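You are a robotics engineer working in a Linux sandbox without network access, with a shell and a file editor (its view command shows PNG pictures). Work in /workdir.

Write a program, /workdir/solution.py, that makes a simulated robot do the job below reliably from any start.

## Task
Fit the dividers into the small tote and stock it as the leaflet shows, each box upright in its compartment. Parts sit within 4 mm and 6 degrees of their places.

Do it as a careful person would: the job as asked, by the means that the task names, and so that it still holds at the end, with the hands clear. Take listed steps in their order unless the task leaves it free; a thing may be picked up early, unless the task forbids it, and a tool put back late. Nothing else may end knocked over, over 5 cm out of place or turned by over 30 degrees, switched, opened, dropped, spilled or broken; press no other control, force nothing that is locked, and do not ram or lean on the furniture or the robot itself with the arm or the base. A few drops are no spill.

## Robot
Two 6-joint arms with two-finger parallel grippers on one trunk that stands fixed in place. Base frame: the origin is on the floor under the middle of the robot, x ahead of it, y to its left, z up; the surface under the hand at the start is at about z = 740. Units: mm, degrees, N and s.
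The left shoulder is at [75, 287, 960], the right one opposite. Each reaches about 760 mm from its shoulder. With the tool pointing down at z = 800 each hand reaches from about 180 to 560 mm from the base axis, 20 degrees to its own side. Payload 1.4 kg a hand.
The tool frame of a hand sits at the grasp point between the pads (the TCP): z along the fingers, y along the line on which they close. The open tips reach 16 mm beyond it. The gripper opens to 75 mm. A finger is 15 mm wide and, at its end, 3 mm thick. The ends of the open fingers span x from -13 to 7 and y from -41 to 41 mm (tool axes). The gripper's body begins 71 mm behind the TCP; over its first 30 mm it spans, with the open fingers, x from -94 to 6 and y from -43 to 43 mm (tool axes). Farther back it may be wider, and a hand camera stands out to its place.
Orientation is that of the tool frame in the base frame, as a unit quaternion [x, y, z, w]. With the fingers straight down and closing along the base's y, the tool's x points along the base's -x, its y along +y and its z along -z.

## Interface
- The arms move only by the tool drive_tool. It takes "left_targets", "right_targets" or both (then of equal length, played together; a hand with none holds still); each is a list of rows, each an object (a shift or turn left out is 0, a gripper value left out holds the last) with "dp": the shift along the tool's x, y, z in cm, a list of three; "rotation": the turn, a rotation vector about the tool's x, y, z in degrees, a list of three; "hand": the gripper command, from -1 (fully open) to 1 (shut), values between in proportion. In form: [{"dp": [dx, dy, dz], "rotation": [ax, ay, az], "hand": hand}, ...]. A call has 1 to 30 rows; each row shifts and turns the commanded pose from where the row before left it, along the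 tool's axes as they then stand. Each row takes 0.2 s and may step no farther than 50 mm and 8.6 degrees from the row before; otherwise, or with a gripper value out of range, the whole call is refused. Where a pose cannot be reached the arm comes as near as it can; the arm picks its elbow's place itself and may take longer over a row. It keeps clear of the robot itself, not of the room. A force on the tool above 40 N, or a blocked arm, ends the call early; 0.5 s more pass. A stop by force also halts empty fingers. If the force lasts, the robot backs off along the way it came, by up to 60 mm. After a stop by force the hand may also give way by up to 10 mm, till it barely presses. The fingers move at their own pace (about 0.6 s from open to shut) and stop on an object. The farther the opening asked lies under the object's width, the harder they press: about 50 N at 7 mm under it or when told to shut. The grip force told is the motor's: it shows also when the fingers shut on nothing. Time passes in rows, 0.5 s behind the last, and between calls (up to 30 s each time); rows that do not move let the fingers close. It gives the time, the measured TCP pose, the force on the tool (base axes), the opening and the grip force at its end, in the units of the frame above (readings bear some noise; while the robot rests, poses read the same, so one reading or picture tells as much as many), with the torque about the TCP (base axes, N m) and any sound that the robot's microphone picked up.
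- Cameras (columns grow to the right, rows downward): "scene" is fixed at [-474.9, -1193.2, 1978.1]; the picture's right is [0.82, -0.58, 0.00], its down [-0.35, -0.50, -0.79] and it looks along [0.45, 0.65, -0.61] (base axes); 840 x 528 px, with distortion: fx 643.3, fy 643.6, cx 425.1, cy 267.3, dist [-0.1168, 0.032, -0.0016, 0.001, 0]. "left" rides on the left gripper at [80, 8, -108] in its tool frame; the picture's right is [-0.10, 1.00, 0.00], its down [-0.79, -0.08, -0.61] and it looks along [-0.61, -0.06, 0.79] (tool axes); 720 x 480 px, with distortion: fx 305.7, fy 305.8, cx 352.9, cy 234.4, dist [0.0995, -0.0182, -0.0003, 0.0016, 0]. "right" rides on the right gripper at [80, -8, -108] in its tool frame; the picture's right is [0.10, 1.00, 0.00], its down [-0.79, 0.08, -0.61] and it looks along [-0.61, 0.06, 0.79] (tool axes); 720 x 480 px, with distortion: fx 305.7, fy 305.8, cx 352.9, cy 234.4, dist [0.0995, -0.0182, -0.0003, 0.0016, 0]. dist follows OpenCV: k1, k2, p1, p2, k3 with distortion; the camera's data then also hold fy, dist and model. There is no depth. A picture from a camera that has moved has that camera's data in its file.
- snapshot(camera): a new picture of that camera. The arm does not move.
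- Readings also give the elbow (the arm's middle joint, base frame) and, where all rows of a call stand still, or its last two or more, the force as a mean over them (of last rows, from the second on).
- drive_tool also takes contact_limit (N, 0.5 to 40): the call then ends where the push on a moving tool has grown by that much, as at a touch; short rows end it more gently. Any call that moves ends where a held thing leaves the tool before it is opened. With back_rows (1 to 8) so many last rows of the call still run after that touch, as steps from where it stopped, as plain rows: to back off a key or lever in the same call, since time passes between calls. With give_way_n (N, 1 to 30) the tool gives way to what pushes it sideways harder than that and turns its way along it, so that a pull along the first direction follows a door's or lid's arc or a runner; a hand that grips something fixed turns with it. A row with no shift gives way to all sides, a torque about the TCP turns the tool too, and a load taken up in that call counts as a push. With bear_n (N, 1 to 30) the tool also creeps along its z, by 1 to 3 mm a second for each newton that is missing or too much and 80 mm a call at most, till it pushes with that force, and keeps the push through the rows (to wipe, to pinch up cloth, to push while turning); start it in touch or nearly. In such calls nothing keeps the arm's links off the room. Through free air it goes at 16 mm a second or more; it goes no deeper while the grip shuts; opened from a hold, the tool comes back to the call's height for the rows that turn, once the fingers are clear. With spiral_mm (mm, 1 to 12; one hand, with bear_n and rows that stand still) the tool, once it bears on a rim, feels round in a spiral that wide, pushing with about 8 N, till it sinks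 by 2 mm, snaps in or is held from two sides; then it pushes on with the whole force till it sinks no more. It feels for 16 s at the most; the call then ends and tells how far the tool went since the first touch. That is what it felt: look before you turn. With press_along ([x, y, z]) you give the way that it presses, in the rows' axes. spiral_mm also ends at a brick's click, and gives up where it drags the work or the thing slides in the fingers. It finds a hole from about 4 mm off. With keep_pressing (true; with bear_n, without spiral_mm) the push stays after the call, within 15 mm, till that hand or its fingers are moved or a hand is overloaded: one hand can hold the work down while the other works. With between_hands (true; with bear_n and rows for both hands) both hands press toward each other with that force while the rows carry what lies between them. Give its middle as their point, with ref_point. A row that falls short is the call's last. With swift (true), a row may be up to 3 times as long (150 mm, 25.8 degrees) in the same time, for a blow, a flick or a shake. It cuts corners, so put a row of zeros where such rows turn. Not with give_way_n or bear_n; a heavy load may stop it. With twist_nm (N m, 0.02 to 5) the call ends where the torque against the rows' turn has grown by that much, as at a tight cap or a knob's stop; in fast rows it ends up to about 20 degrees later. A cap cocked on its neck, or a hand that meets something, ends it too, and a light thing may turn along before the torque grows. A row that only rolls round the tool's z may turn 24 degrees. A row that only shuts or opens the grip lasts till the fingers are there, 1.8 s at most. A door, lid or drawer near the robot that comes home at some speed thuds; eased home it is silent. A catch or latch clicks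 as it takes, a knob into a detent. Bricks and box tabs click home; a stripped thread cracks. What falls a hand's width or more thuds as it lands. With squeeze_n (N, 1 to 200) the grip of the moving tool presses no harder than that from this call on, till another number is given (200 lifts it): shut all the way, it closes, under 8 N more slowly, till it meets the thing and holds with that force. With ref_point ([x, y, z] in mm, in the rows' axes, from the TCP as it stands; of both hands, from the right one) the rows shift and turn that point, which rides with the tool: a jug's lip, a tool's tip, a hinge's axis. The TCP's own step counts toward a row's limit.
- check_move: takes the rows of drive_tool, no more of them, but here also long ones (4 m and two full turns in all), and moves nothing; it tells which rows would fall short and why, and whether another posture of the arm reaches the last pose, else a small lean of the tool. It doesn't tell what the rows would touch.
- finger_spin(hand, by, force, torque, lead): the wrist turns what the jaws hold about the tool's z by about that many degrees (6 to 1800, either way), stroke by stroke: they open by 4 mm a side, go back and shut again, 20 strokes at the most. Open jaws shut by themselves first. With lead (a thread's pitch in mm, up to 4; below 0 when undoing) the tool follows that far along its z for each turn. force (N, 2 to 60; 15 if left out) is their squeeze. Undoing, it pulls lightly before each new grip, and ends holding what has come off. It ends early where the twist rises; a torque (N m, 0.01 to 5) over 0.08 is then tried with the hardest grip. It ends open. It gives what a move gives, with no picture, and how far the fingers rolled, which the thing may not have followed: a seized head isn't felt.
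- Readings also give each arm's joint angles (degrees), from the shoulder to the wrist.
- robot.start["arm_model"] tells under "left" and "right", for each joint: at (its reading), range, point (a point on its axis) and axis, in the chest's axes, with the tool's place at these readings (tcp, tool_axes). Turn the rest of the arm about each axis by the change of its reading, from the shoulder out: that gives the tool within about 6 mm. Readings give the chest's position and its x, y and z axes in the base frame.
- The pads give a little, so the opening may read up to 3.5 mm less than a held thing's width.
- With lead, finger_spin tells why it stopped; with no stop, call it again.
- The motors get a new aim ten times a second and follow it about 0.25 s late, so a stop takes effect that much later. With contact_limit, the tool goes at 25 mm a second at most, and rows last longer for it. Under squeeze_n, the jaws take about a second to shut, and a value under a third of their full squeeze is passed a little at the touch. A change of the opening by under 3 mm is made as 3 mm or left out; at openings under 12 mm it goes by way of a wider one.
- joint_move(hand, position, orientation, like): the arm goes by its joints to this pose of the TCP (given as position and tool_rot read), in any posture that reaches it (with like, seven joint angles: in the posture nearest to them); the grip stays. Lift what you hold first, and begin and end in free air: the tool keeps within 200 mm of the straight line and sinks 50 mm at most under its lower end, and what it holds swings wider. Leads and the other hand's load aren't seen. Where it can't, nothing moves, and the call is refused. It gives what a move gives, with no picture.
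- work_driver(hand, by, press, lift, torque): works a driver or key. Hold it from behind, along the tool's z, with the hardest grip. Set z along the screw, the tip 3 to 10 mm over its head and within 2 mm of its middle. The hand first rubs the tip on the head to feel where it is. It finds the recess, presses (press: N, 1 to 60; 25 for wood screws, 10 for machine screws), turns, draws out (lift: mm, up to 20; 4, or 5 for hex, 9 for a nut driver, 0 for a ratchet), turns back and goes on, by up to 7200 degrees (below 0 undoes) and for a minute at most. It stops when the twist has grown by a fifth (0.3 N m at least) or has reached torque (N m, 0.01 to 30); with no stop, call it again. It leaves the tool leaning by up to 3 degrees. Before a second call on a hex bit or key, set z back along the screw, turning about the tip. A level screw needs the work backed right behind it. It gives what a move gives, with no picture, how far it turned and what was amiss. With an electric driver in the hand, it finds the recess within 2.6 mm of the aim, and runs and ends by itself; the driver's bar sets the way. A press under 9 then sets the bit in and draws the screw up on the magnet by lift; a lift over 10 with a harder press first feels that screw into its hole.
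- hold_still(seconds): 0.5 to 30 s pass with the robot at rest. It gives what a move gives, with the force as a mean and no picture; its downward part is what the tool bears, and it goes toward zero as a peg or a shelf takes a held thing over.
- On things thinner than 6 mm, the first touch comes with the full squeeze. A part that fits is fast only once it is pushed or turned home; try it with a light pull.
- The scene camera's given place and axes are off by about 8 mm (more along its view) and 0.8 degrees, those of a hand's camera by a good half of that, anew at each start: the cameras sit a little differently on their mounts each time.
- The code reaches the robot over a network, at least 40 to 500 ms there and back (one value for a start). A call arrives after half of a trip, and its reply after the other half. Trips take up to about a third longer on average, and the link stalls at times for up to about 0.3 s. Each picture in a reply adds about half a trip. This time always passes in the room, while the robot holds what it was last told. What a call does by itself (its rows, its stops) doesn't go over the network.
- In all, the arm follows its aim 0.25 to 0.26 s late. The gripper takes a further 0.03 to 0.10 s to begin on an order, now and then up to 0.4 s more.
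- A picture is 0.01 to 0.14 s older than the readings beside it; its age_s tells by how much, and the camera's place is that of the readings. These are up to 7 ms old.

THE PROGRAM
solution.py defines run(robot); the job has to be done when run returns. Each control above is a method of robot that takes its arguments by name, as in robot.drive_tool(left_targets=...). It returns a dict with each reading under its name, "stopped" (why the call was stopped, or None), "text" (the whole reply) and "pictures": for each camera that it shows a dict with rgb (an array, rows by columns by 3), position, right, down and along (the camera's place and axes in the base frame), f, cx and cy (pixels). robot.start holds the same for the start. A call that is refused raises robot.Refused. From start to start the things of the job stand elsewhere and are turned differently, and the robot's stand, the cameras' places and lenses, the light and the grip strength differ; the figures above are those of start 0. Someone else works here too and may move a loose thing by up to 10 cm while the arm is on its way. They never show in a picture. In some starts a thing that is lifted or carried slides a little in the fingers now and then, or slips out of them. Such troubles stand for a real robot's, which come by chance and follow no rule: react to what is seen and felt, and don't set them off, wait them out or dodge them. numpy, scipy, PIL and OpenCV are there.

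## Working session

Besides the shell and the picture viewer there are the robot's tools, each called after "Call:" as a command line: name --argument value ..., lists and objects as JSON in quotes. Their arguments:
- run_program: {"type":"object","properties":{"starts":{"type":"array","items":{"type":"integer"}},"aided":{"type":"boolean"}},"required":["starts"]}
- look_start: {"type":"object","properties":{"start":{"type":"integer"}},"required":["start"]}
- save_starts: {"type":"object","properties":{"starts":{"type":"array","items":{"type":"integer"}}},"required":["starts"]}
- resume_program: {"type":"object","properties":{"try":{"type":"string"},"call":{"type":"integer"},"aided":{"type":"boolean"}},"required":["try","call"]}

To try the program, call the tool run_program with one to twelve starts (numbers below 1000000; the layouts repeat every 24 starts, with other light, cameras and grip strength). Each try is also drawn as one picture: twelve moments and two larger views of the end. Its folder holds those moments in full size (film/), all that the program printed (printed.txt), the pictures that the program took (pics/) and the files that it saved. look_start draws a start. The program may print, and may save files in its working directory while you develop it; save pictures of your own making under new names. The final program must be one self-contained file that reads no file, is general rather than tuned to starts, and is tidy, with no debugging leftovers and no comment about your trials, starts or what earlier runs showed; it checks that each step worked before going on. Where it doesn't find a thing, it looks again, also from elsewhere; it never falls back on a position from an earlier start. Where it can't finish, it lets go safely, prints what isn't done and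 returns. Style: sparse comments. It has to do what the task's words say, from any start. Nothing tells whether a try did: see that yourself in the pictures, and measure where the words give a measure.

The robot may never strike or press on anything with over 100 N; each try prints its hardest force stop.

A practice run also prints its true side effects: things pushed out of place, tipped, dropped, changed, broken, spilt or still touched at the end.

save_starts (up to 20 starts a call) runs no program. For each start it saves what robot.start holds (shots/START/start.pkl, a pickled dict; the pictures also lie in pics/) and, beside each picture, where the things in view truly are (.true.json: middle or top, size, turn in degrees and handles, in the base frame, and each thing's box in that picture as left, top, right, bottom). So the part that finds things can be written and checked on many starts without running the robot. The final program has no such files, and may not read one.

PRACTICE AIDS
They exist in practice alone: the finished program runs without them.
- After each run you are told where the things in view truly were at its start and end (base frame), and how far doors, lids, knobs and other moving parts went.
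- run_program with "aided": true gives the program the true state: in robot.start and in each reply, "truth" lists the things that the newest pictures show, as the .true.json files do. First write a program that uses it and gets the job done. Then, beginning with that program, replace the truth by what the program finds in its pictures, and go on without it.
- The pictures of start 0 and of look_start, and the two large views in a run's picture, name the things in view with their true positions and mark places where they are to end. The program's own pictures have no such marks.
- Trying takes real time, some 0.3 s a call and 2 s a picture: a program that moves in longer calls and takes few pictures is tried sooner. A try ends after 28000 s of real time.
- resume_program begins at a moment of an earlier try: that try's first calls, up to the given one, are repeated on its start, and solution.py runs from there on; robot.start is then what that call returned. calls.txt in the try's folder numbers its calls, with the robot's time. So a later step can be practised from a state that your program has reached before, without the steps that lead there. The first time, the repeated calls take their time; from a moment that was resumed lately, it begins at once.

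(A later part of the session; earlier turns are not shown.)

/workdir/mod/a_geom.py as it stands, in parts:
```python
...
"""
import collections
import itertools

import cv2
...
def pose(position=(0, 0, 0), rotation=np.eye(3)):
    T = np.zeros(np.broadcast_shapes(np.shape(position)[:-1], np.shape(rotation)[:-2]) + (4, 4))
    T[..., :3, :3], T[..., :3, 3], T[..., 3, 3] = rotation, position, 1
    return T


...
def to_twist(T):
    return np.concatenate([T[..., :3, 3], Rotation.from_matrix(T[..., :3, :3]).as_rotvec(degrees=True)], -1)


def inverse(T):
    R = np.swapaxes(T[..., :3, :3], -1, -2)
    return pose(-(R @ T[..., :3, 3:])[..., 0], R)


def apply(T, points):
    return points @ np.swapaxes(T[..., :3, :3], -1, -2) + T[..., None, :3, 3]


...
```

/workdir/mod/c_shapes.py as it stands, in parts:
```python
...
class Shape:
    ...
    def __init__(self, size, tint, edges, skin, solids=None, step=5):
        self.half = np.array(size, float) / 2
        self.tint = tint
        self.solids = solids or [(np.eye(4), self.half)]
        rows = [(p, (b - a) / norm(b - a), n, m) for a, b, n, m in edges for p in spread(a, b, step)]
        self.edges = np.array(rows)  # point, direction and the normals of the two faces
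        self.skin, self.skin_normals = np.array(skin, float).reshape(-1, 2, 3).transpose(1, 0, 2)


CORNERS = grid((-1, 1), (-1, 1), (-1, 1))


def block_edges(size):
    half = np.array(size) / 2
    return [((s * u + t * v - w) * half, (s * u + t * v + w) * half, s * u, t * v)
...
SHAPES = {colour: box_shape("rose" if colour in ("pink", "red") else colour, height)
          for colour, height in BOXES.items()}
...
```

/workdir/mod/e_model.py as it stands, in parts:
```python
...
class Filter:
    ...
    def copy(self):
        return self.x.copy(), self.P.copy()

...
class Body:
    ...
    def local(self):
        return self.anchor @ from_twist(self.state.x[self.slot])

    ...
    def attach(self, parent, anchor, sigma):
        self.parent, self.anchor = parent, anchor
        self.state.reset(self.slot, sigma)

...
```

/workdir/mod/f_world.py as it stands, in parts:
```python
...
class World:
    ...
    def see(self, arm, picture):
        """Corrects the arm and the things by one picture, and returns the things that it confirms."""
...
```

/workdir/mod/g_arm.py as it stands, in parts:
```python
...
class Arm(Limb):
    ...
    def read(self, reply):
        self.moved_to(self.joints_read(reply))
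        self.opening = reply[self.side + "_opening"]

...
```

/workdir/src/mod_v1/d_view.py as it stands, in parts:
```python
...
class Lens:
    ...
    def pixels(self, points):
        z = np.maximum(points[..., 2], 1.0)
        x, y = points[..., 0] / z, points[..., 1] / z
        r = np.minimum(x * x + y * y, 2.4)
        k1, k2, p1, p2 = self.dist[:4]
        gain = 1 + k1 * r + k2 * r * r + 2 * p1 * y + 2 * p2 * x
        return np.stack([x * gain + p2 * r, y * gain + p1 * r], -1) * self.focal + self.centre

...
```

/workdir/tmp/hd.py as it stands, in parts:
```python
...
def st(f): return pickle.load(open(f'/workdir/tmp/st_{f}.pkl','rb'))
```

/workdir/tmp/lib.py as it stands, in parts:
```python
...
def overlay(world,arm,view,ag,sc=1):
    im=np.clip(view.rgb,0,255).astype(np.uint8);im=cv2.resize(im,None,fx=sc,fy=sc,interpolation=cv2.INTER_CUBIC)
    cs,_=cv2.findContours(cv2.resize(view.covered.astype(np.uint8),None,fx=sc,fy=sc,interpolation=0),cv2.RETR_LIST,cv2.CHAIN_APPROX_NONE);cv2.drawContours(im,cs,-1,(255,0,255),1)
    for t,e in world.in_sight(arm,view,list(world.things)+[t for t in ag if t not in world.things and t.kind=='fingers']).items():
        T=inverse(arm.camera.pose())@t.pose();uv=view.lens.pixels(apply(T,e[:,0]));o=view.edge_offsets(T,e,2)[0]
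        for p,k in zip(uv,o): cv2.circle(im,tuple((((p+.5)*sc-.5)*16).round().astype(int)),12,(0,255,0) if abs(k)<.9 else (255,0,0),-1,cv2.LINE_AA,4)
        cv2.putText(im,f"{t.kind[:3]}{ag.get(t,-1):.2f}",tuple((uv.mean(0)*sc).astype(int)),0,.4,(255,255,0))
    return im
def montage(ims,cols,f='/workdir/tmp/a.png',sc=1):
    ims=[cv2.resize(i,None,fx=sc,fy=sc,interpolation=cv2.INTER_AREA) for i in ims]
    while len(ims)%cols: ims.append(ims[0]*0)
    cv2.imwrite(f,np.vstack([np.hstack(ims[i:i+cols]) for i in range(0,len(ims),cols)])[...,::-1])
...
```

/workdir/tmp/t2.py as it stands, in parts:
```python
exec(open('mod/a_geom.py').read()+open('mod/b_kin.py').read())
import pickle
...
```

```bash
cd /workdir && cat mod/j_do.py mod/z_debug.py; cat tmp/lg.sh tmp/replay.py tmp/hd.py tmp/t5.py
```

```text
# ---------------------------------------------------------------- handling

RIM = 35 - FLOOR
CRUISE = 868
SLIDE = np.array([1, 0.1, 1, 0.1, 1, 0.1])


class Handler(Planner):
    def steer(self, arm, target, error, tries, watchers=()):
        """Looks and corrects the tool toward target() until error() is at most 1; returns the last error."""
        for attempt in range(tries + 1):
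            for watcher in (*watchers, arm):
                self.look(watcher)
            miss = error()
            note("steer", round(miss, 2), to_twist(inverse(target()) @ arm.pose()))
            if miss <= 1 or attempt == tries:
                return miss
            arm.settle(target())

    def widest(self, arm, thing, T, tool):
        """The widest opening that leaves the fingers some room beside the thing at T."""
        q, solids = arm.reach(tool), self.obstacles(but=[thing])
        return max(openings_of(thing.kind),
                   key=lambda opening: min(arm.clearance(q, solids, opening, between=thing.solids(T))[0], 4))

    def holding(self, arm):
        return abs(arm.opening - 2 * arm.held.shape.half[1] + 1) < (4 if arm.held.kind in BOXES else 1.9)

    def grip(self, arm, thing, grasp):
        self.park(self.other(arm))
        planned = thing.pose()

        def target():
            if thing not in self.world.things or norm(to_twist(inverse(planned) @ thing.pose())) > 8:
                raise Mishap(f"the {thing.kind} one is not where it was")
            return thing.pose() @ grasp

        arm.set_opening(self.widest(arm, thing, planned, target()))
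        self.travel(arm, arm.reach(arm.raised(target(), max(CRUISE - target()[2, 3], 45))))
        if self.look(arm).get(thing, 0) < 0.6:
            raise Mishap(f"the {thing.kind} one is not confirmed")
        arm.glide(shift(z=28) @ target(), dither=DITHER[2:])
        arm.glide(target())
        if self.steer(arm, target, lambda: max(abs(to_twist(inverse(target()) @ arm.pose())) / (3, 1.8, 2.5, 1.2, 1.5, 1.2)), 3) > 2.5:
            raise Mishap(f"the fingers do not get round the {thing.kind} one")
        arm.set_opening(0, squeeze_n=25 if thing.kind in BOXES else 200)
        note("grip", arm.opening)
        # The pads square the thing up; its y axis is then the one on which they close.
        seen = inverse(arm.pose()) @ thing.pose() @ turns_of(thing.kind)
        seen = seen[np.argmax(seen[:, 1, 1])]
        pitch = np.degrees(np.arctan2(seen[0, 2], seen[0, 0]))
        thing.attach(arm, pose(seen[:3, 3] * [1, 0, 1]) @ turn(Y, pitch), (1.5, 0.6, 1.5, 0.5, 1, 0.5))
        arm.held = thing
        if not self.holding(arm):
            raise Mishap(f"the {thing.kind} one is not in the grip")

    def check_hold(self, arm):
        arm.held.loosen(2 * SLIDE)
        if self.look(arm).get(arm.held, 0) < 0.5:
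            arm.held.loosen(8 * SLIDE)
            self.look(arm)
        note("hold", arm.opening, to_twist(inverse(arm.held.local())))
        if not self.holding(arm):
            raise Mishap(f"the {arm.held.kind} one has slipped out")

    def let_go(self, arm, T, sigma):
        thing = arm.held
        arm.set_opening(self.widest(arm, thing, T, arm.pose()))
        arm.held = None
        if self.over_tote(T[None, :3, 3])[0]:
            thing.attach(self.tote, inverse(self.tote.pose()) @ T, sigma)
        else:
            thing.attach(None, T, sigma * np.array(ON_TABLE))
        arm.glide(shift(z=26) @ arm.pose(), 8, DITHER[:0])
        arm.lift(max(CRUISE - arm.pose()[2, 3], 25))
        self.look(arm)

    def facing(self, arm, goal):
        """The like turn of a goal that suits the arm's present hold best."""
        tools = goal @ turns_of(arm.held.kind) @ inverse(arm.held.local())
        joints = arm.joints_for(shift(z=(0, 80)) @ tools[:, None])
        able = np.flatnonzero(joint_margin(joints).min(1) > 0)
        if not len(able):
            raise Mishap(f"the {arm.held.kind} one cannot be brought to its place in this hold")
        room = arm.clearance(joints[able, 0], self.obstacles(), openings_of(arm.held.kind)[-1])
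        best = able[np.argmax(np.minimum(room, 7) + np.minimum(joint_margin(joints[able]).min(1), 12) / 2)]
        return goal @ turns_of(arm.held.kind)[best]

    def follower(self, goal):
        """A function that gives the goal, which moves with the tote if it lies in it."""
        local = inverse(self.tote.pose()) @ goal
        return (lambda: self.tote.pose() @ local) if self.over_tote(goal[None, :3, 3])[0] else (lambda: goal)

    def set_box(self, arm, goal):
        box, place = arm.held, self.follower(self.facing(arm, goal))

        def tool(rise):
            return shift(z=rise) @ place() @ inverse(box.local())

        def miss(rise):
            return to_twist(inverse(shift(z=rise) @ place()) @ box.pose())

        def stage(rise, tolerance, tries):
            arm.glide(tool(rise))
            box.loosen(SLIDE)
            if self.steer(arm, lambda: tool(rise), lambda: max(abs(miss(rise)) / tolerance), tries) > 2.5:
                raise Mishap(f"the {box.kind} box does not go down to its place")

        self.travel(arm, arm.reach(arm.raised(tool(0), 118)))
        self.check_hold(arm)
        stage(RIM + 9, (2.5, 2.5, 5, 1.5, 1.5, 2), 4)
        stage(5, (1.5, 1.5, 2.5, 1, 1, 2), 4)
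        arm.glide(tool(-1))
        note("down", miss(0))
        self.let_go(arm, place() @ from_twist(miss(0) * ON_TABLE), (1.5, 1.5, 0.4, 0.3, 0.3, 1.5))
        note("SET", misfit(box.kind, box.pose(), place()))

    def watch(self, arm, place):
        """Brings the other hand's camera to where it sees both ends of the divider and of its place."""
        divider, watcher = arm.held, self.other(arm)
        half = divider.shape.half[0]
        marks = apply(place, np.vstack([grid((-half, half), [0], RIM + np.array([-22, 8, 38])),
                                        grid((-half - 6, half + 6), (-25, 25), [38])]))

        def worth(eyes, visible):
            sight = eyes - marks.mean(0)
            return visible.mean(1) ** 6 * (1 - norm(sight) / 800) * (0.4 + abs(sight @ place[:3, 1]) / norm(sight))

        sweep = np.vstack([arm.bulk(), arm.bulk(arm.reach(place @ inverse(divider.local())))])
        q, rating, visible = self.viewpoint(watcher, marks, worth, (150, 380), sweep, 8000)
        note("watch", rating, visible * 1)
        self.travel(watcher, q)
        divider.loosen((2, 0.3, 1, 0.3, 1, 0.2))
        self.look(watcher)

    def insert(self, arm, goal):
        """Tips one end of a divider in, slides it to the wall, levels it and lowers it home."""
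        divider, watcher, place = arm.held, self.other(arm), self.follower(self.facing(arm, goal))
        half = divider.shape.half[0]

        def placed(rise, dip=0, slide=0):
            return place() @ shift(low * slide, 0, rise - 30) @ turn(Y, low * np.degrees(dip / half)) @ shift(z=30)

        def tool(*where):
            return placed(*where) @ inverse(divider.local())

        def ends(*where):
            """Where the two bottom corners are from their places, the low one first."""
            corners = np.array([[low * half, 0, -30], [-low * half, 0, -30]])
            return (apply(divider.pose(), corners) - apply(placed(*where), corners)) @ place()[:3, :3] * [low, 1, 1]

        def stage(where, tolerance, tries):
            def error():
                note("ends", where, ends(*where).ravel())
                return (abs(ends(*where)) / tolerance).max()

            arm.glide(tool(*where), 8)
            self.tote.loosen((0.7, 0.7, 0, 0, 0, 0.3))
            divider.loosen((0.4, 0.2, 0.4, 0.2, 0.4, 0.1))
            return self.steer(arm, lambda: tool(*where), error, tries, [watcher])

        margins = {}
        for low in (-1, 1):
            margins[low] = min(joint_margin(arm.joints_for(tool(RIM + 12, 7, -2))), 10)
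        low = max(margins, key=margins.get)
        self.travel(arm, arm.reach(arm.raised(tool(0, 7, -2), RIM + 30)))
        self.check_hold(arm)
        self.watch(arm, place())
        stage((RIM + 12, 7, -2), (1.2, 1.5, 2.5), 5)
        stage((RIM + 1, 7, -2), (1.8, 2, 3), 1)
        stage((RIM + 1, 7, 0.5), (1.5, 1.5, 2.5), 2)
        stage((RIM - 10, 0, 0), (4, 2.5, 4), 2)
        stage((36, 0, 0), (4, 1.5, 4), 3)
        stage((12, 0, 0), (4, 3, 4), 2)
        stage((-2, 0, 0), (4, 3, 3.5), 2)
        note("home", ends(0).ravel())
        self.let_go(arm, divider.pose(), (0.7, 0.7, 1.5, 0.5, 0.5, 0.3))
        self.look(watcher)
        note("SEATED", ends(0).ravel())

    def drag(self, move):
        """Moves a stand over the table by one of its dividers."""
        arm, divider, start = move.arm, move.thing, move.thing.pose()
        riders = [thing for thing in self.world.of_kind(divider.kind) if thing is not divider and not thing.parent]
        self.grip(arm, divider, move.grasp)
        before = divider.pose()
        arm.glide(move.goal @ inverse(start) @ arm.pose(), 4)
        twist = to_twist(inverse(start) @ divider.pose() @ inverse(before) @ start) * ON_TABLE
        D = start @ from_twist(twist) @ inverse(start)
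        note("dragged", twist, to_twist(inverse(start) @ move.goal))
        for rider in riders:
            rider.attach(None, D @ rider.pose(), (3, 3, 0.1, 0.05, 0.05, 3))
        place, half = self.world.stands[divider.kind]
        self.world.stands[divider.kind] = D @ place, half
        self.let_go(arm, D @ start, (2, 2, 0, 0, 0, 2))

    def carry(self, move):
        arm, thing = move.arm, move.thing
        place = self.follower(move.goal)
        self.grip(arm, thing, move.grasp)
        arm.lift(118 if thing.kind in BOXES else 100)
        self.check_hold(arm)
        (self.set_box if thing.kind in BOXES else self.insert)(arm, place())


# ---------------------------------------------------------------- the job

class Job(Handler):
    def note_stands(self):
        for kind in DIVIDERS:
            poses = np.array([thing.pose() for thing in self.world.of_kind(kind) if not thing.parent])
            if len(poses) == COUNTS[kind]:
                self.world.stands[kind] = (pose([*poses[:, :2, 3].mean(0), TABLE + 11], poses[0, :3, :3]),
                                           np.array([68, 22 * len(poses) - 8, 11]))

    def well_placed(self, slot):
        thing = self.occupant(slot)
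        if thing is None:
            return False
        twist = misfit(thing.kind, thing.pose(), self.tote.pose() @ slot[1])
        if thing.kind in BOXES:
            return norm(twist[:3]) < 2.8 and norm(twist[3:]) < 4.2
        return abs(twist[1]) < 2.8 and twist[2] + abs(np.radians(twist[4])) * thing.shape.half[0] < 3

    def advance(self):
        """Makes the next move; False when there is none."""
        if self.missing():
            self.survey()
        self.note_stands()
        step = next((step for step in STEPS if not all(map(self.well_placed, step))), None)
        if step is None:
            return False
        slots, kind = [slot for slot in step if not self.occupant(slot)], step[0][0]
        if kind in DIVIDERS and kind not in self.dragged:
            move = self.plan_drag(kind, slots)
            if move.arm:
                note("DRAG", kind, move.arm.side, move.cost, to_twist(move.grasp), move.goal[:3, 3])
                self.drag(move)
            self.dragged.add(kind)
            return True
        askew = [slot for slot in step if self.occupant(slot) and not self.well_placed(slot)]
        if askew:
            thing = self.occupant(askew[0])
            move = self.best_move(thing, thing.pose(), self.tote.pose() @ askew[0][1], {})
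        else:
            move = self.plan(slots)
        if not move.arm:
            note("no plan")
            return False
        note("MOVE", move.thing.kind, move.arm.side, move.cost, to_twist(move.grasp), move.thing.pose()[:3, 3], move.goal[:3, 3])
        self.last = move
        self.carry(move)
        return True

    def recover(self):
        for arm in self.arms:
            if arm.held and self.holding(arm):
                raise RuntimeError("held")
            if arm.held:
                self.world.leads.append((arm.held.kind, arm.held.pose()))
                self.world.forget(arm.held)
                arm.held = None
                self.look(arm)
                self.inspect(apply(self.world.leads[-1][1], 60 * CORNERS) * [1, 1, 0] + [0, 0, 770], ranges=(250, 400))
                raise RuntimeError("lost")
            if arm.pose()[2, 3] < CRUISE:
                arm.lift(CRUISE - arm.pose()[2, 3])
        if self.last:
            self.inspect(apply(self.last.thing.pose(), 90 * CORNERS * [1, 1, 0.3]), ranges=(250, 400))

    def do(self):
        self.dragged, self.last = set(), None
        for arm in self.arms:
            self.world.see(arm, self.robot.start["pictures"][arm.side])
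            arm.resync()
        mishaps = 0
        for _ in range(40):
            try:
                if not self.advance():
                    break
            except Mishap as mishap:
                note("MISHAP", mishap)
                print(mishap)
                mishaps += 1
                self.recover()
                if mishaps > 3:
                    break
        for arm in self.arms:
            self.park(arm)
        print([self.well_placed(slot) * 1 for step in STEPS for slot in step])


def run(robot):
    Job(robot).do()




# ---------------------------------------------------------------- development only
import time as _time, pickle as _pickle, traceback as _tb, os as _os
np.set_printoptions(precision=2, suppress=True, linewidth=220)
_NAMES = {'small tote': 'tote', 'long divider': 'long', 'short divider': 'short', 'candle bulb box': 'blue', 'gauze box': 'pink', 'loose tea box': 'red', 'hand cream box': 'orange', 'ear plug box': 'purple', 'small battery box': 'green'}
_D = dict(n=0, t0=_time.time(), calls=[], job=None, truth=None, sim=0)


def note(*a):
    with open('log.txt', 'a') as f:
        print(f"[{_D['n']:3d}]", *[round(float(x), 2) if isinstance(x, (float, np.floating)) else x for x in a], file=f)


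def _overlay(world, arm, view, ag):
    im = np.clip(view.rgb, 0, 255).astype(np.uint8)
    cs, _ = cv2.findContours(view.covered.astype(np.uint8), cv2.RETR_LIST, cv2.CHAIN_APPROX_NONE); cv2.drawContours(im, cs, -1, (255, 0, 255), 1)
    for t, e in world.in_sight(arm, view, world.things).items():
        T = inverse(arm.camera.pose()) @ t.pose(); uv = view.lens.pixels(apply(T, e[:, 0])); o = view.edge_offsets(T, e, 2)[0]
        for p, k in zip(uv, o): cv2.circle(im, tuple((p * 16).round().astype(int)), 12, (0, 255, 0) if abs(k) < .9 else (255, 0, 0), -1, cv2.LINE_AA, 4)
        cv2.putText(im, f"{t.kind[:3]}{ag.get(t, -1):.2f}", tuple(uv.mean(0).astype(int)), 0, .4, (255, 255, 0))
    return im


_see = World.see


def _see_logged(self, arm, picture):
    self.notes = []
    t = _time.time()
    ag = _see(self, arm, picture)
    _D['n'] += 1
    note('  see', arm.side[0], round(_time.time() - t, 1), ' '.join(f'{k.kind[:3]}{"*" if k.parent in self.arms else ""}{v:.2f}' for k, v in ag.items()))
    for k in self.notes:
        if k[-1] is not False and k[-1] is not np.False_ and k[0] != 'shade' or k[0] == 'review': note('       ', *k)
    if _os.path.exists('log.txt'):
        cv2.imwrite(f"v{_D['n']:03d}.jpg", _overlay(self, arm, self.view, ag)[..., ::-1], [1, 88])
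    return ag


World.see = _see_logged


class _Recorder:
    def __init__(self, robot):
        self.robot, self.start, self.Refused = robot, robot.start, robot.Refused

    def __getattr__(self, name):
        def call(**k):
            r = getattr(self.robot, name)(**k)
            _D['calls'].append((name, k, r))
            _D['sim'] = r.get('time', _D['sim'])
            if r.get('stopped'): note('STOPPED', r['stopped'])
            snd = [l for l in r.get('text', '').split('\n') if 'sound' in l.lower() or 'hear' in l.lower()]
            if snd: note('SOUND', snd)
            return r
        return call


_run = run


def run(robot):
    cv2.setNumThreads(1)
    try:
        _run(_Recorder(robot))
    except Exception:
        note(_tb.format_exc())
        print(_tb.format_exc()[-500:])
    finally:
        print('pictures', _D['n'], 'calls', len(_D['calls']), 'sim', _D['sim'], 'real', round(_time.time() - _D['t0']))
        _pickle.dump(dict(start=robot.start, calls=_D['calls']), open('log.pkl', 'wb'))
#!/bin/bash
# lg.sh run from to
awk -v a=${2:-0} -v b=${3:-9999} '{n=substr($0,2,3)+0; if(substr($0,1,1)!="[" || (n>=a&&n<=b)) print}' /workdir/runs/$1/log.txt | cut -c1-${W:-190}
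"""replay.py run n1 n2 ... : replays a run with its own code, dumps the job before these pictures"""
import sys,os,pickle,types,glob
import numpy as np,cv2
def load(path=None):
    src=open(path).read() if path else ''.join(open(f).read() for f in sorted(glob.glob('/workdir/mod/[a-y]_*.py')))
    src=src.split('# ---------------------------------------------------------------- development only')[0]
    m=types.ModuleType('sol');sys.modules['sol']=m;m.note=lambda *a:None
    exec(compile(src,'sol','exec'),m.__dict__);return m
class Done(BaseException): pass
class Fake:
    class Refused(Exception): pass
    def __init__(s,d): s.start=d['start'];s.calls=d['calls'];s.k=0
    def __getstate__(s): return {}
    def __getattr__(s,name):
        if name.startswith('__'): raise AttributeError(name)
        def call(**k):
            if s.k>=len(s.calls): raise Done()
            n,kw,r=s.calls[s.k];s.k+=1
            if n!=name or (n=='snapshot' and kw!=k): print('diverged at call',s.k,n,name);raise Done()
            return r
        return call
if __name__=='__main__':
    run=sys.argv[1];want=set(map(int,sys.argv[2:]))
    m=load(f'/workdir/runs/{run}/solution.py');d=pickle.load(open(f'/workdir/runs/{run}/log.pkl','rb'))
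    cv2.setNumThreads(1)
    job=m.Job(Fake(d));see=m.World.see;n=[0]
    def hooked(self,arm,picture):
        n[0]+=1
        if n[0] in want:
            self.view=None;pickle.dump((job,arm,picture),open(f'/workdir/tmp/st_{run}_{n[0]}.pkl','wb'))
            if n[0]==max(want): raise Done()
        return see(self,arm,picture)
    m.World.see=hooked
    try: job.do()
    except Done: print('done at',n[0])
import sys,time,glob;sys.path.insert(0,'/workdir/tmp')
import replay,pickle
from replay import Fake
m=replay.load();globals().update({k:v for k,v in m.__dict__.items() if not k.startswith('__')})
np.set_printoptions(precision=2,suppress=True,linewidth=220)
def st(f): return pickle.load(open(f'/workdir/tmp/st_{f}.pkl','rb'))
exec(open('/workdir/tmp/lib.py').read())
class R: pass
def setup(s,cls=None):
    r=R();r.start=pickle.load(open(f'/workdir/shots/{s}/start.pkl','rb'));c=(cls or Planner)(r);w=c.world;c.surveyed=True
    th={}
    for f in glob.glob(f'/workdir/shots/{s}/pics/*.true.json'):
        for t in json.load(open(f))['things']: th[(t['name'],tuple(t['centre']))]=t
    for t in th.values():
        k=NAMES[t['name']];y=wrap(t['yaw']-90,180) if k=='tote' else t['yaw']
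        w.things.append(Thing(w.state,k,None,pose(t['centre'])@turn(Z,y),0))
    w.things.append(Thing(w.state,'leaflet',None,shift(c.tote.pose()[0,3]+175,c.tote.pose()[1,3],868),0))
    for k,L in(('long',65),('short',65)):
        D=w.of_kind(k);w.stands[k]=(pose(np.r_[np.mean([d.pose()[:2,3] for d in D],0),751],D[0].pose()[:3,:3]),np.array([L,22*len(D)-8,11.]))
    return c
def desc(g):
    z=g[:3,2];p=np.degrees(np.arctan2(z[:2]@(-g[:2,0])/max(norm(g[:2,0]),1e-9),-z[2]));return f"p{p:.0f}o{norm(g[:2,3]):.0f}"
if __name__=='__main__':
  for s in eval(sys.argv[1]):
    c=setup(s);out=[];t0=time.time()
    for step in STEPS:
        kind=step[0][0]
        if kind in DIVIDERS:
            m=c.plan_drag(kind,step)
            if m.arm:
                D=m.goal@inverse(m.thing.pose());P,h=c.world.stands[kind];c.world.stands[kind]=(D@P,h)
                for d in c.world.of_kind(kind): d.anchor=D@d.anchor
                out.append(f"DRAG{kind[0]}:{m.arm.side[0]}{desc(m.grasp)}c{m.cost:.0f}{((D@P)[:2,3]-P[:2,3]).round()}{heading(D):.0f}")
        for it in range(9):
            slots=[sl for sl in step if not c.occupant(sl)]
            if sum(k=='green' for k,_ in slots)==1 and len(slots)==1 or not slots: break
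            m=c.plan(slots)
            if not m.arm:
                out.append('FAIL'+str([(k,l[:2,3].round().tolist()) for k,l in slots]))
                for k,l in slots:
                    f=[t for t in c.loose() if t.kind==k]
                    if f: out.append(str(f[0].pose()[:2,3].round()));f[0].anchor=c.tote.pose()@l
                break
            cost,arm,thing,g,goal=m;thing.anchor=goal
            rel=not any(norm((c.tote.pose()@l)[:3,3]-goal[:3,3])<1 for k,l in slots)
            if cost>9 or rel: out.append(f"{thing.kind[:3]}:{arm.side[0]}{desc(g)}c{cost:.0f}{'R' if rel else ''}")
        else: out.append('LOOP')
    print(s,round(time.time()-t0),*out,flush=True)
```

```bash
cd /workdir && ls runs | tail -20; W=170 tmp/lg.sh 012_start5 155 200 | head -150; cat tmp/lib.py; cat tmp/mm.py
```

```text
002_start1
004_start7
005_start7
006_start12
006_start5
006_start7
007_start7
008_start12
008_start5
009_start16
009_start5
010_start0
010_start5
011_start0
012_start0
012_start22
012_start5
[155]   see l 0.3 gre1.00 lon0.98 lea1.00 sho0.90 sho0.90 sho*0.95 lon0.96 tot0.83
[155] ends (56, 0, 0) [ 0.55 -0.51 -0.02  0.55 -1.8   0.12]
[155] steer 0.72 [ 0.59 -1.18 -0.05 -0.03 -0.04  0.39]
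[156]   see r 0.7 blu0.90 red0.74 lon0.96 lea1.00 sho0.83 sho0.82 sho*0.86 lon0.94 tot0.94
[157]   see l 0.4 gre1.00 lon0.97 lea1.00 sho0.83 sho0.83 sho*0.92 lon0.96 tot0.82
[157] ends (36, 0, 0) [ 0.   -0.6   0.42  0.   -1.21  0.91]
[157] steer 0.81 [ 0.14 -0.78 -0.66  0.13 -0.15  0.18]
[158]   see r 0.5 blu0.83 red0.75 lon0.95 lea1.00 sho0.84 sho0.84 sho*0.81 lon0.93 tot0.95
[159]   see l 0.5 lon0.95 lea1.00 sho0.78 sho0.89 sho*0.89 lon0.96 tot0.75
[159] ends (12, 0, 0) [-0.95 -0.43  2.71 -0.94 -0.85  3.51]
[159] steer 0.88 [-0.73 -0.42 -3.1   0.24 -0.24  0.12]
[160]   see r 0.6 blu0.91 red0.84 lon0.88 lea1.00 sho0.81 sho0.87 sho*0.64 lon0.94 tot0.94
[160]         review short 0.64 0.61 106 0.64 0.61 [-0. -0.  0.  0.  0. -0.] False
[161]   see l 0.8 lon0.96 sho0.76 sho0.91 sho*1.00 lon0.95 tot0.82
[161] ends (-2, 0, 0) [-0.2  -0.8   2.27 -0.2  -0.42  2.14]
[161] steer 0.65 [-0.25 -0.39 -2.2   0.23  0.04 -0.11]
[161] home [-0.2  -0.8   0.27 -0.2  -0.42  0.14]
[162]   see l 0.4 gre1.00 lon0.99 lea1.00 sho0.85 sho0.91 sho0.98 lon0.96 tot0.81
[163]   see r 0.4 blu0.84 red0.71 lon0.91 lea1.00 sho0.83 sho0.85 sho0.78 lon0.94 tot0.94
[163] SEATED [-0.21 -0.72  0.12 -0.21 -0.33 -0.38]
[163] MOVE blue right 6.3 [ -6.     0.    40.96   0.   136.     0.  ] [ 307.88 -322.12  787.98] [507.35  94.27 792.02]
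[164]   see r 0.6 pur0.95 gre0.94 red0.85 gre0.95 pur0.91 blu0.95 pin0.83
[165]   see r 0.3 pur1.00 gre0.91 red0.76 gre1.00 pur0.84 blu0.90 pin0.94
[165] steer 0.51 [ 1.52  0.17 -0.24  0.01  0.23 -0.15]
[165] grip 50.3
[166]   see r 0.6 gre0.92 red0.91 gre1.00 pur0.93 blu*0.69 pin0.62
[166]         review pink 0.62 0.36 111 0.62 0.36 [-0.  0. -0. -0.  0. -0.] False
[166] hold 50.2 [-11.42  -0.49  40.65   0.19 133.48   0.47]
[167]   see r 0.4 blu*0.79 lea1.00 tot0.79
[167] hold 50.2 [-15.44  -0.09  38.16   0.11 133.48   0.15]
[168]   see r 0.4 lon1.00 blu*0.74 lea1.00 sho1.00 sho0.93 sho0.62 tot0.99
[168] steer 1.14 [ 3.11  1.52 -0.75 -0.11  0.25 -0.17]
[169]   see r 0.3 lon1.00 blu*0.74 lea1.00 sho0.96 sho0.97 sho0.71 tot0.97
[169] steer 1.4 [ 4.69  0.52 -0.01  0.05  0.41 -0.39]
[170]   see r 0.3 lon0.97 blu*0.76 lea1.00 sho0.96 sho0.94 sho0.61 tot0.97
[170] steer 1.41 [ 4.29 -0.22 -0.38  0.27  0.43 -0.32]
[171]   see r 0.4 lon1.00 blu*0.76 lea1.00 sho0.92 sho0.93 sho0.72 tot0.96
[171] steer 0.73 [ 3.46 -0.26  0.88  0.11  0.14 -0.39]
[172]   see r 0.4 lon0.85 blu*0.85 lea1.00 sho0.97 sho0.94 sho0.93 tot0.95
[172] steer 2.06 [-4.15  0.55 -0.27 -0.02 -0.65  0.29]
[173]   see r 0.4 lon0.89 blu*0.77 lea1.00 sho0.97 sho0.93 sho0.93 tot0.96
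[173] steer 1.99 [-3.79  0.47 -0.01 -0.12 -0.58  0.39]
[174]   see r 0.4 lon0.91 blu*0.81 lea1.00 sho1.00 sho0.91 sho0.93 tot0.95
[174] steer 2.08 [-3.5   0.29  0.43 -0.13 -0.61  0.57]
[175]   see r 0.5 lon0.89 blu*0.81 lea1.00 sho0.97 sho0.91 sho0.93 tot0.96
[175] steer 2.03 [-3.44  0.12  0.38 -0.09 -0.6   0.57]
[176]   see r 0.3 lon0.89 blu*0.81 lea1.00 sho0.97 sho0.94 sho0.93 tot0.97
[176] steer 1.98 [-3.3   0.12  0.4  -0.07 -0.61  0.43]
[176] down [ 3.98  0.14  3.93  0.41 -0.87 -0.13]
[177]   see r 0.4 lon0.93 blu0.84 lea1.00 sho1.00 sho0.89 sho1.00 tot0.96
[177] SET [-2.04  0.74 -0.52  0.02 -0.24 -0.35]
[177] MOVE red right 5.38 [  0.     0.    39.99   0.   150.     0.  ] [ 243.05 -432.84  786.04] [520.58 -53.82 790.  ]
[178]   see r 0.6 pur0.99 gre0.88 red1.00 gre0.72 ora0.89 lon0.94 pur0.97 blu0.81 pin0.75 sho0.96 sho0.96 sho0.87 lon0.98 ora0.93 tot0.93
[179]   see r 0.5 pur0.91 gre0.80 red0.93 ora0.81 lon0.91 pur1.00 blu0.77 pin0.76 sho0.92 sho0.97 sho0.94 lon0.95 ora0.91 tot0.84
[179] steer 1.22 [ 0.58  2.2   1.21 -0.46 -0.14  0.16]
[180]   see r 0.6 pur0.90 gre0.86 red0.96 ora0.81 lon0.95 pur0.94 blu0.77 pin0.78 sho0.97 sho0.99 sho0.94 lon0.91 ora0.95 tot0.78
[180] steer 1.29 [ 0.52  2.32  0.72 -0.45 -0.19  0.13]
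[181]   see r 0.5 pur0.98 gre0.89 red0.89 ora0.85 lon0.95 pur1.00 blu0.77 pin0.73 sho0.95 sho0.97 sho0.97 lon0.94 ora0.90 tot0.72
[181] steer 0.72 [ 0.41  1.3  -0.53 -0.06  0.01  0.  ]
[181] grip 50.8
[182]   see r 0.6 pur0.99 gre0.89 red*0.86 blu0.88 gre0.83 lon0.92 pur0.92 blu0.82 lea1.00 pin0.74 sho0.89 tot0.68
[182] hold 50.8 [ -2.13   0.13  40.32  -0.57 149.37   0.6 ]
[183]   see r 0.4 red*0.92 gre0.88 ora1.00 blu0.82 lea0.98 sho0.89 sho0.86 tot0.88
[183] hold 50.8 [ -1.89   0.13  44.22  -0.92 151.56   0.72]
[184]   see r 0.5 red*0.92 gre0.90 ora0.90 lon0.94 blu0.81 lea1.00 sho0.88 sho0.86 tot0.86
[184] steer 2.07 [ 6.25 -0.26  2.18  0.32  0.93 -0.01]
[185]   see r 0.6 red*0.92 gre0.89 ora1.00 lon0.93 blu0.81 lea1.00 sho0.81 sho0.88 tot0.86
[185] steer 1.08 [ 2.94  0.76  0.47  0.14  0.41 -0.05]
[186]   see r 0.6 red*0.90 gre0.90 ora0.97 lon0.93 blu0.74 lea1.00 sho0.88 sho0.83 tot0.89
[186]         review blue 0.74 0.33 47 0.75 0.33 [ 0.9  0.8 -0.7 -0.  -0.2 -0.1] False
[186] steer 1.14 [ 2.88  0.91 -0.05 -0.09  0.37 -0.21]
[187]   see r 0.5 red*0.92 gre0.87 ora1.00 lon0.94 blu0.77 lea1.00 sho0.82 sho0.85 tot0.86
[187] steer 0.7 [ 1.12  0.84 -1.3  -0.01  0.17  0.02]
[188]   see r 0.6 red*0.97 gre0.91 ora0.73 lon0.94 blu0.87 lea1.00 sho0.97 sho0.91 tot0.77
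[188] steer 1.28 [-0.36  0.61 -2.26 -0.15 -1.28 -0.1 ]
[189]   see r 0.4 red*0.97 gre0.93 ora0.68 lon0.93 blu0.93 lea1.00 sho1.00 sho0.91 tot0.76
[189] steer 0.44 [ 0.44 -0.42 -0.87 -0.   -0.15 -0.04]
[189] down [ 0.79 -0.86  0.85 -0.07 -0.24 -0.15]
[190]   see r 0.5 red1.00 gre0.88 ora0.92 lon0.91 blu0.78 lea1.00 sho1.00 sho0.74 tot0.80
[190]         review short 0.74 0.25 50 0.7 0.09 [ 0.6  1.  -0.2  1.5  0.2  0.2] False
[190] SET [-1.6  -0.34 -0.41 -0.09  0.06  0.9 ]
[190] MOVE blue left 1.0 [  0.     0.    42.15   0.   160.     0.  ] [503.25  94.86 791.6 ] [506.79  94.29 792.02]
[191]   see l 0.4 red0.85 gre0.96 lon0.97 blu0.98 lea1.00 sho0.85 sho0.98 sho0.87 tot0.89
[192]   see l 0.4 red0.80 lon0.96 blu0.98 lea0.98 sho0.87 sho0.97 sho1.00 tot0.93
[192] steer 0.55 [ 0.05  1.    0.89 -0.13  0.12 -0.14]
[192] grip 50.3
[193]   see l 0.9 red0.85 gre0.90 lon0.92 blu*0.89 lea1.00 sho0.80 sho0.84 sho0.92 tot0.95
[193]         review red 0.58 0.31 66 0.85 0.63 [ 1.6 -1.3 -1.5 -0.1 -0.2 -0. ] True
[193]         review tote 0.65 0.55 100 0.95 0.85 [ 0.8 -0.   0.   0.   0.   0.1] True
[193] hold 50.3 [ -2.22   0.41  42.75  -0.13 161.41  -0.24]
[194]   see l 0.7 red0.87 gre0.93 ora0.87 lon0.97 blu*0.90 lea1.00 sho0.86 sho0.90 sho0.89 tot0.93
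[194]         review tote 0.62 0.5 99 0.93 0.79 [ 0.7 -0.1  0.   0.   0.   0. ] True
[194] hold 50.3 [ -2.4    0.41  42.87  -0.21 161.36  -0.16]
[195]   see l 0.4 red0.86 gre0.82 lon0.99 blu*0.86 lea0.88 sho0.92 sho0.93 sho0.97 tot0.68
[195] steer 1.41 [ 2.53 -0.27  6.55 -0.58  0.7   0.22]
[196]   see l 0.4 red0.83 gre1.00 lon0.96 blu*0.88 lea0.98 sho0.88 sho0.89 sho0.90 tot0.66
[196] steer 0.71 [ 1.3  -0.88  3.29 -0.19  0.41  0.11]
[197]   see l 1.0 red0.82 lon0.77 blu*0.23 lea0.99 sho0.89 sho0.55 sho0.81 tot0.88
[197]         review blue 0.23 0.19 64 0.23 0.19 [ 0. -0. -0.  0. -0. -0.] False
[197]         review short 0.55 0.33 47 1.0 1.0 [-12.4  -4.7  -7.2  -4.7   6.   -1.8] False
[197]         review tote 0.63 0.52 95 0.88 0.67 [ 0.6 -0.6  0.   0.   0.   0.2] True
[197] steer 19.13 [-33.45   0.55 -24.58   1.    -6.47  -0.58]
[198]   see l 0.8 red0.77 lon0.68 blu*0.73 lea0.99 sho0.94 sho0.86 sho0.84 tot0.79
[198]         review blue 0.11 0.04 64 0.73 0.6 [-9.1  2.7 -0.2  2.8 12.   1.1] True
[198]         review short 0.55 0.0 44 0.86 0.67 [-8.3 -6.3 -7.8 -7.4  3.7 -1.1] True
[198] steer 13.62 [-37.94  -0.83 -15.72  -2.38   5.42  -0.75]
[199]   see l 0.9 red0.96 lon0.71 blu*0.16 lea0.96 sho0.93 sho0.14 sho0.75 tot0.89
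[199]         review blue 0.16 0.12 62 0.16 0.12 [-0.  0. -0.  0.  0.  0.] False
[199]         review short 0.75 0.33 36 0.72 0.25 [-0.  -1.4 -1.  -2.9  0.   0.1] False
[199] steer 22.95 [-38.76   0.78  -8.04  -0.24  -6.8   -1.02]
[200]   see l 0.8 red0.88 lon0.93 blu*0.15 lea0.98 sho0.98 sho0.17 sho0.89 tot0.90
[200]         review blue 0.15 0.12 62 0.15 0.12 [-0.  0. -0.  0.  0.  0.] False
[200] steer 23.41 [-38.82  -0.01  -7.29  -0.06  -7.16  -0.92]
  File "solution.py", line 1613, in do
    if not self.advance():
           ~~~~~~~~~~~~^^
  File "solution.py", line 1586, in advance
    self.carry(move)
    ~~~~~~~~~~^^^^^^
  File "solution.py", line 1537, in carry
    (self.set_box if thing.kind in BOXES else self.insert)(arm, place())
    ~~~~~~~~~~~~~~~~~~~~~~~~~~~~~~~~~~~~~~~~~~~~~~~~~~~~~~^^^^^^^^^^^^^^
  File "solution.py", line 1446, in set_box
    stage(5, (1.5, 1.5, 2.5, 1, 1, 2), 4)
    ~~~~~^^^^^^^^^^^^^^^^^^^^^^^^^^^^^^^^
  File "solution.py", line 1441, in stage
    raise Mishap(f"the {box.kind} box does not go down to its place")
<run_path>.Mishap: the blue box does not go down to its place

During handling of the above exception, another exception occurred:

Traceback (most recent call last):
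  File "solution.py", line 1696, in run
    _run(_Recorder(robot))
    ~~~~^^^^^^^^^^^^^^^^^^
  File "solution.py", line 1628, in run
    Job(robot).do()
    ~~~~~~~~~~~~~^^
  File "solution.py", line 1619, in do
    self.recover()
    ~~~~~~~~~~~~^^
  File "solution.py", line 1592, in recover
    raise RuntimeError("held")
RuntimeError: held

import glob,pickle,time,sys,json
exec(''.join(open(f).read() for f in sorted(glob.glob('/workdir/mod/[a-y]_*.py'))))
np.set_printoptions(precision=2,suppress=True,linewidth=220)
NAMES={'small tote':'tote','long divider':'long','short divider':'short','candle bulb box':'blue','gauze box':'pink','loose tea box':'red','hand cream box':'orange','ear plug box':'purple','small battery box':'green'}
def overlay(world,arm,view,ag,sc=1):
    im=np.clip(view.rgb,0,255).astype(np.uint8);im=cv2.resize(im,None,fx=sc,fy=sc,interpolation=cv2.INTER_CUBIC)
    cs,_=cv2.findContours(cv2.resize(view.covered.astype(np.uint8),None,fx=sc,fy=sc,interpolation=0),cv2.RETR_LIST,cv2.CHAIN_APPROX_NONE);cv2.drawContours(im,cs,-1,(255,0,255),1)
    for t,e in world.in_sight(arm,view,list(world.things)+[t for t in ag if t not in world.things and t.kind=='fingers']).items():
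        T=inverse(arm.camera.pose())@t.pose();uv=view.lens.pixels(apply(T,e[:,0]));o=view.edge_offsets(T,e,2)[0]
        for p,k in zip(uv,o): cv2.circle(im,tuple((((p+.5)*sc-.5)*16).round().astype(int)),12,(0,255,0) if abs(k)<.9 else (255,0,0),-1,cv2.LINE_AA,4)
        cv2.putText(im,f"{t.kind[:3]}{ag.get(t,-1):.2f}",tuple((uv.mean(0)*sc).astype(int)),0,.4,(255,255,0))
    return im
def montage(ims,cols,f='/workdir/tmp/a.png',sc=1):
    ims=[cv2.resize(i,None,fx=sc,fy=sc,interpolation=cv2.INTER_AREA) for i in ims]
    while len(ims)%cols: ims.append(ims[0]*0)
    cv2.imwrite(f,np.vstack([np.hstack(ims[i:i+cols]) for i in range(0,len(ims),cols)])[...,::-1])
def compare(world,truth):
    out=[];A=[];B=[]
    for t in world.things:
        c=[u for u in truth if NAMES.get(u['name'])==t.kind]
        T=t.pose()
        if not c: out.append((t.kind,T[:3,3].round().tolist()));continue
        u=min(c,key=lambda u:norm(T[:2,3]-u['centre'][:2]));out.append((t.kind,(T[:3,3]-u['centre']).round(1).tolist(),round(float(wrap(heading(T)-u['yaw'],90)),1)))
    return out
import sys,cv2,numpy as np
out=sys.argv[1]; cols=int(sys.argv[2]); sc=float(sys.argv[3])
ims=[]
for f in sys.argv[4:]:
    im=cv2.imread(f); im=cv2.resize(im,(int(720*sc),int(480*sc)),interpolation=cv2.INTER_CUBIC if sc>1 else cv2.INTER_AREA)
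    cv2.putText(im,f.split('/')[-1][:-4],(5,20),0,.6,(0,255,255),1); ims.append(im)
while len(ims)%cols: ims.append(np.zeros_like(ims[0]))
cv2.imwrite(out,np.vstack([np.hstack(ims[i:i+cols]) for i in range(0,len(ims),cols)]))
```

```bash
cd /workdir && grep -n -E "forget|new|DRAG|dragged|MOVE|MISHAP|SOUND|STOPPED" runs/012_start0/log.txt | cut -c1-170 | head -70; ls runs/012_start0 | grep -v "^v" ; cat tmp/tab.py | head -30
```

```text
2:[  1]         new orange [ 431. -332.] 0.8 0.67 114.0 1.0 0.83 0.24 True
3:[  1]         new orange [ 392. -261.] 0.87 0.67 114.0 1.0 0.56 0.22 True
4:[  1]         new red [300. -72.] 0.85 0.72 114.0 1.0 0.84 0.16 True
5:[  1]         new pink [ 287. -280.] 0.8 0.67 60.0 0.88 0.8 0.21 True
6:[  1]         new tote [461. -43.] 0.87 0.68 282.0 0.74 1.0 0.19 True
10:[  2]         new long [230. -32.] 0.93 0.89 214.0 1.0 1.0 0.2 True
11:[  2]         new short [357. 255.] 0.85 0.64 153.0 1.0 1.0 0.29 True
13:[  3]         new blue [628. 247.] 0.96 0.93 102.0 0.75 0.55 0.34 True
14:[  3]         new green [ 606. -352.] 0.99 0.95 96.0 0.75 0.7 0.37 True
15:[  3]         new short [442. 268.] 0.93 0.86 147.0 1.0 1.0 0.27 True
17:[  4]         new purple [ 556. -477.] 0.95 0.9 111.0 1.0 0.71 0.33 True
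18:[  4]         new purple [ 353. -416.] 0.99 0.96 94.0 1.0 0.63 0.27 True
19:[  4]         new green [ 203. -409.] 0.81 0.59 111.0 1.0 0.65 0.21 True
20:[  4]         new leaflet [608. -50.] 0.95 0.9 81.0 0.37 0.74 0.48 True
29:[  9]         new blue [ 207. -233.] 0.98 0.95 47.0 0.62 0.86 0.32 True
32:[ 10]         new red [265. 453.] 0.86 0.7 114.0 1.0 0.69 0.24 True
35:[ 12]         new short [397. 262.] 0.86 0.58 142.0 1.0 1.0 0.34 True
38:[ 14]         new long [186. -31.] 0.92 0.93 200.0 1.0 0.98 0.55 True
39:[ 14] DRAG long right 4.73 [   3.   -0.   23. -180.    0.    0.] [242.61  -5.68 776.  ]
42:[ 15]         new red [308. -27.] 0.9 0.8 114.0 1.0 0.88 0.13 True
46:[ 16] dragged [-16.92   5.05   0.    -0.    -0.   -12.11] [-25.14  12.92  -0.     0.    -0.   -13.89]
48:[ 17] MOVE long right 5.06 [  53.      0.     23.81   -0.   -170.     -0.  ] [193.45  -5.21 776.01] [487.6  -35.29 774.03]
122:[ 50] MOVE long right 0.13 [  10.   -0.   23. -180.    0.    0.] [236.8  -14.88 776.  ] [422.24 -35.56 773.94]
180:[ 73] MOVE short left 3.91 [ -9.     0.    23.59   0.   143.     0.  ] [354.27 255.75 776.09] [ 455.68 -109.79  774.03]
234:[ 96] MOVE short left 1.1 [ -9.     0.    24.15   0.   160.     0.  ] [442.4  267.78 776.01] [454.16 -35.94 773.8 ]
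296:[121]         forget short [ 456. -111.  774.] 0.05 25 1.0
324:[134]         new short [ 458. -110.] 0.79 0.74 147.0 1.0 1.0 0.67 True
calls.txt
film
film.png
log.pkl
log.txt
pics
printed.txt
solution.py
import json,glob
for s in range(24):
    th={}
    for f in glob.glob(f'shots/{s}/pics/*.true.json'):
        for t in json.load(open(f))['things']:
            th[(t['name'],tuple(t['centre']))]=t
    out=[]
    for (n,c),t in sorted(th.items()):
        nn={'small tote':'TOTE','long divider':'L','short divider':'S','candle bulb box':'blu','gauze box':'pnk','loose tea box':'red','hand cream box':'org','ear plug box':'pur','small battery box':'grn'}.get(n,n)
        out.append(f"{nn}({c[0]:.0f},{c[1]:.0f},{t['yaw']:.0f})")
    print(s,len(th),' '.join(out), set(t['foot_top_z'][0] for t in th.values()))
```

```bash
cd /workdir && python - <<'E'
import re
def sub(f,a,b,n=1):
    s=open(f).read(); assert s.count(a)>=1,(f,a); open(f,'w').write(s.replace(a,b) if n==0 else s.replace(a,b,n))
sub('mod/a_geom.py','import collections\n','import collections\nimport copy\n')
sub('mod/c_shapes.py','''.transpose(1, 0, 2)

''','''.transpose(1, 0, 2)

    def squeezed(self, width):
        shape = copy.deepcopy(self)
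        shape.edges[:, 0, 1] *= width / (2 * self.half[1])
        return shape

''')
E
cat > tmp/t6.py <<'E'
exec(open('tmp/hd.py').read())
for run,ns in (('012_start5',(166,167,168,169)),('012_start5',(182,183)),('012_start5',(193,194,196)),('012_start22',(179,180,181,182)),('012_start22',(190,191,192))):
  for sq in (0,1):
    first=None
    for n in ns:
        job,arm,pic=st(f'{run}_{n}');w=job.world;b=arm.held
        if b is None: continue
        if first is None: first=b.local();print(run,n,'start',to_twist(inverse(first)),arm.opening)
        b.attach(arm,first,(3,.6,3,.5,2,.5))
        if sq: b.shape=SHAPES[b.kind].squeezed(arm.opening)
        s=w.see(arm,pic)
        print('  ',sq,n,round(s.get(b,0),2),to_twist(inverse(b.local())),np.sqrt(np.diag(w.state.P[b.slot,b.slot])))
E
OMP_NUM_THREADS=1 python tmp/t6.py
```

```text
012_start5 166 start [ -6.32  -0.    40.47   0.   136.28   0.  ] 50.2
   0 166 0.72 [-11.04  -0.32  40.52   0.17 133.67   0.31] [0.4  0.31 0.28 0.26 0.29 0.39]
   0 167 0.78 [ -3.88  -0.52  35.28  -0.26 140.69   0.69] [0.36 0.27 0.27 0.2  0.2  0.33]
   0 168 0.88 [ -9.09  -0.05  36.9    0.03 137.48  -0.32] [0.37 0.27 0.27 0.2  0.25 0.34]
   0 169 0.86 [ -9.2   -0.1   36.92   0.03 137.39  -0.18] [0.38 0.27 0.28 0.22 0.26 0.35]
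012_start5 166 start [ -6.32  -0.    40.47   0.   136.28   0.  ] 50.2
   1 166 0.88 [ -6.63   0.17  39.47   0.25 136.03  -0.06] [0.37 0.31 0.26 0.22 0.21 0.39]
   1 167 0.84 [ -8.42   0.29  38.2   -0.01 133.5    0.03] [0.35 0.28 0.25 0.22 0.2  0.36]
   1 168 0.83 [ -8.38   0.07  38.16   0.19 133.55   0.26] [0.36 0.28 0.25 0.22 0.19 0.38]
   1 169 0.83 [ -8.59   0.22  38.17  -0.04 133.51   0.22] [0.36 0.28 0.25 0.22 0.19 0.38]
012_start5 182 start [  0.15  -0.    40.72   0.   149.91   0.  ] 50.8
   0 182 0.83 [ -2.14   0.1   40.33  -0.44 149.37   0.54] [0.34 0.28 0.29 0.18 0.18 0.38]
   0 183 0.93 [ -1.99  -0.01  44.32  -0.39 151.46   0.5 ] [0.33 0.26 0.31 0.16 0.18 0.37]
012_start5 182 start [  0.15  -0.    40.72   0.   149.91   0.  ] 50.8
   1 182 0.98 [ -0.09   0.13  39.9    0.33 150.31   0.27] [0.31 0.26 0.28 0.17 0.15 0.34]
   1 183 0.95 [ -0.39  -0.03  43.46   0.52 151.89   0.21] [0.31 0.26 0.29 0.15 0.15 0.36]
012_start5 193 start [  0.29  -0.    41.15   0.   160.1    0.  ] 50.3
   0 193 0.89 [ -2.18   0.36  42.7   -0.09 161.43  -0.08] [0.35 0.25 0.43 0.2  0.16 0.38]
   0 194 0.87 [ -2.22   0.33  42.67  -0.11 161.39  -0.04] [0.35 0.23 0.44 0.18 0.16 0.37]
   0 196 0.95 [ -2.5    0.35  43.76   0.02 159.41  -0.25] [0.34 0.23 0.41 0.15 0.16 0.37]
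012_start5 193 start [  0.29  -0.    41.15   0.   160.1    0.  ] 50.3
   1 193 0.98 [  0.55   0.16  41.08  -0.14 160.28  -0.13] [0.33 0.24 0.4  0.15 0.15 0.37]
   1 194 0.97 [  0.54   0.09  41.    -0.09 160.29  -0.  ] [0.33 0.23 0.4  0.15 0.15 0.37]
   1 196 0.95 [  0.5    0.17  41.07  -0.15 160.26  -0.25] [0.34 0.23 0.4  0.15 0.15 0.37]
012_start22 181 start [  1.14  -0.    41.49   0.   135.74   0.  ] 50.8
   0 181 0.94 [ -2.34  -0.13  41.2   -0.4  135.41  -0.42] [0.41 0.31 0.25 0.18 0.18 0.48]
   0 182 0.94 [ -2.58  -0.12  41.3   -0.33 135.34  -0.34] [0.4  0.29 0.25 0.17 0.17 0.48]
012_start22 181 start [  1.14  -0.    41.49   0.   135.74   0.  ] 50.8
   1 181 0.98 [  0.1    0.08  40.87  -0.33 135.28  -0.47] [0.41 0.31 0.25 0.17 0.17 0.48]
   1 182 0.98 [ -0.14   0.08  40.97  -0.26 135.22  -0.37] [0.4  0.29 0.24 0.17 0.17 0.48]
012_start22 191 start [  0.29  -0.    40.26   0.   142.87   0.  ] 50.2
   0 191 0.78 [ -1.42  -0.42  39.55  -0.13 142.23  -0.05] [0.36 0.26 0.26 0.2  0.18 0.35]
   0 192 0.82 [ -3.85  -0.23  40.09  -0.11 142.55   0.02] [0.39 0.27 0.25 0.16 0.19 0.47]
012_start22 191 start [  0.29  -0.    40.26   0.   142.87   0.  ] 50.2
   1 191 1.0 [ -0.76   0.07  39.29   0.17 142.49  -0.23] [0.35 0.25 0.26 0.18 0.17 0.35]
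   1 192 0.97 [ -0.63  -0.01  39.2    0.25 142.53  -0.17] [0.35 0.24 0.26 0.17 0.17 0.35]
```

```bash
cd /workdir && cat > tmp/t6.py <<'E'
exec(open('tmp/hd.py').read())
src=open('/workdir/tmp/lib.py').read();exec(src[src.index('def overlay'):src.index('def compare')])
ims=[];first=None
for n in (166,167,169):
    job,arm,pic=st(f'012_start5_{n}');w=job.world;b=arm.held
    if first is None: first=b.local()
    b.attach(arm,first,(3,.6,3,.5,2,.5));b.shape=SHAPES[b.kind].squeezed(arm.opening)
    s=w.see(arm,pic);im=overlay(w,arm,w.view,s,3)
    uv=arm.lens.pixels(apply(inverse(arm.camera.pose())@b.pose(),np.zeros((1,3))))[0]*3
    u,v=uv.astype(int);ims.append(im[v-250:v+400,u-280:u+280])
montage(ims,3)
E
OMP_NUM_THREADS=1 python tmp/t6.py
```

```text
(no output)
```

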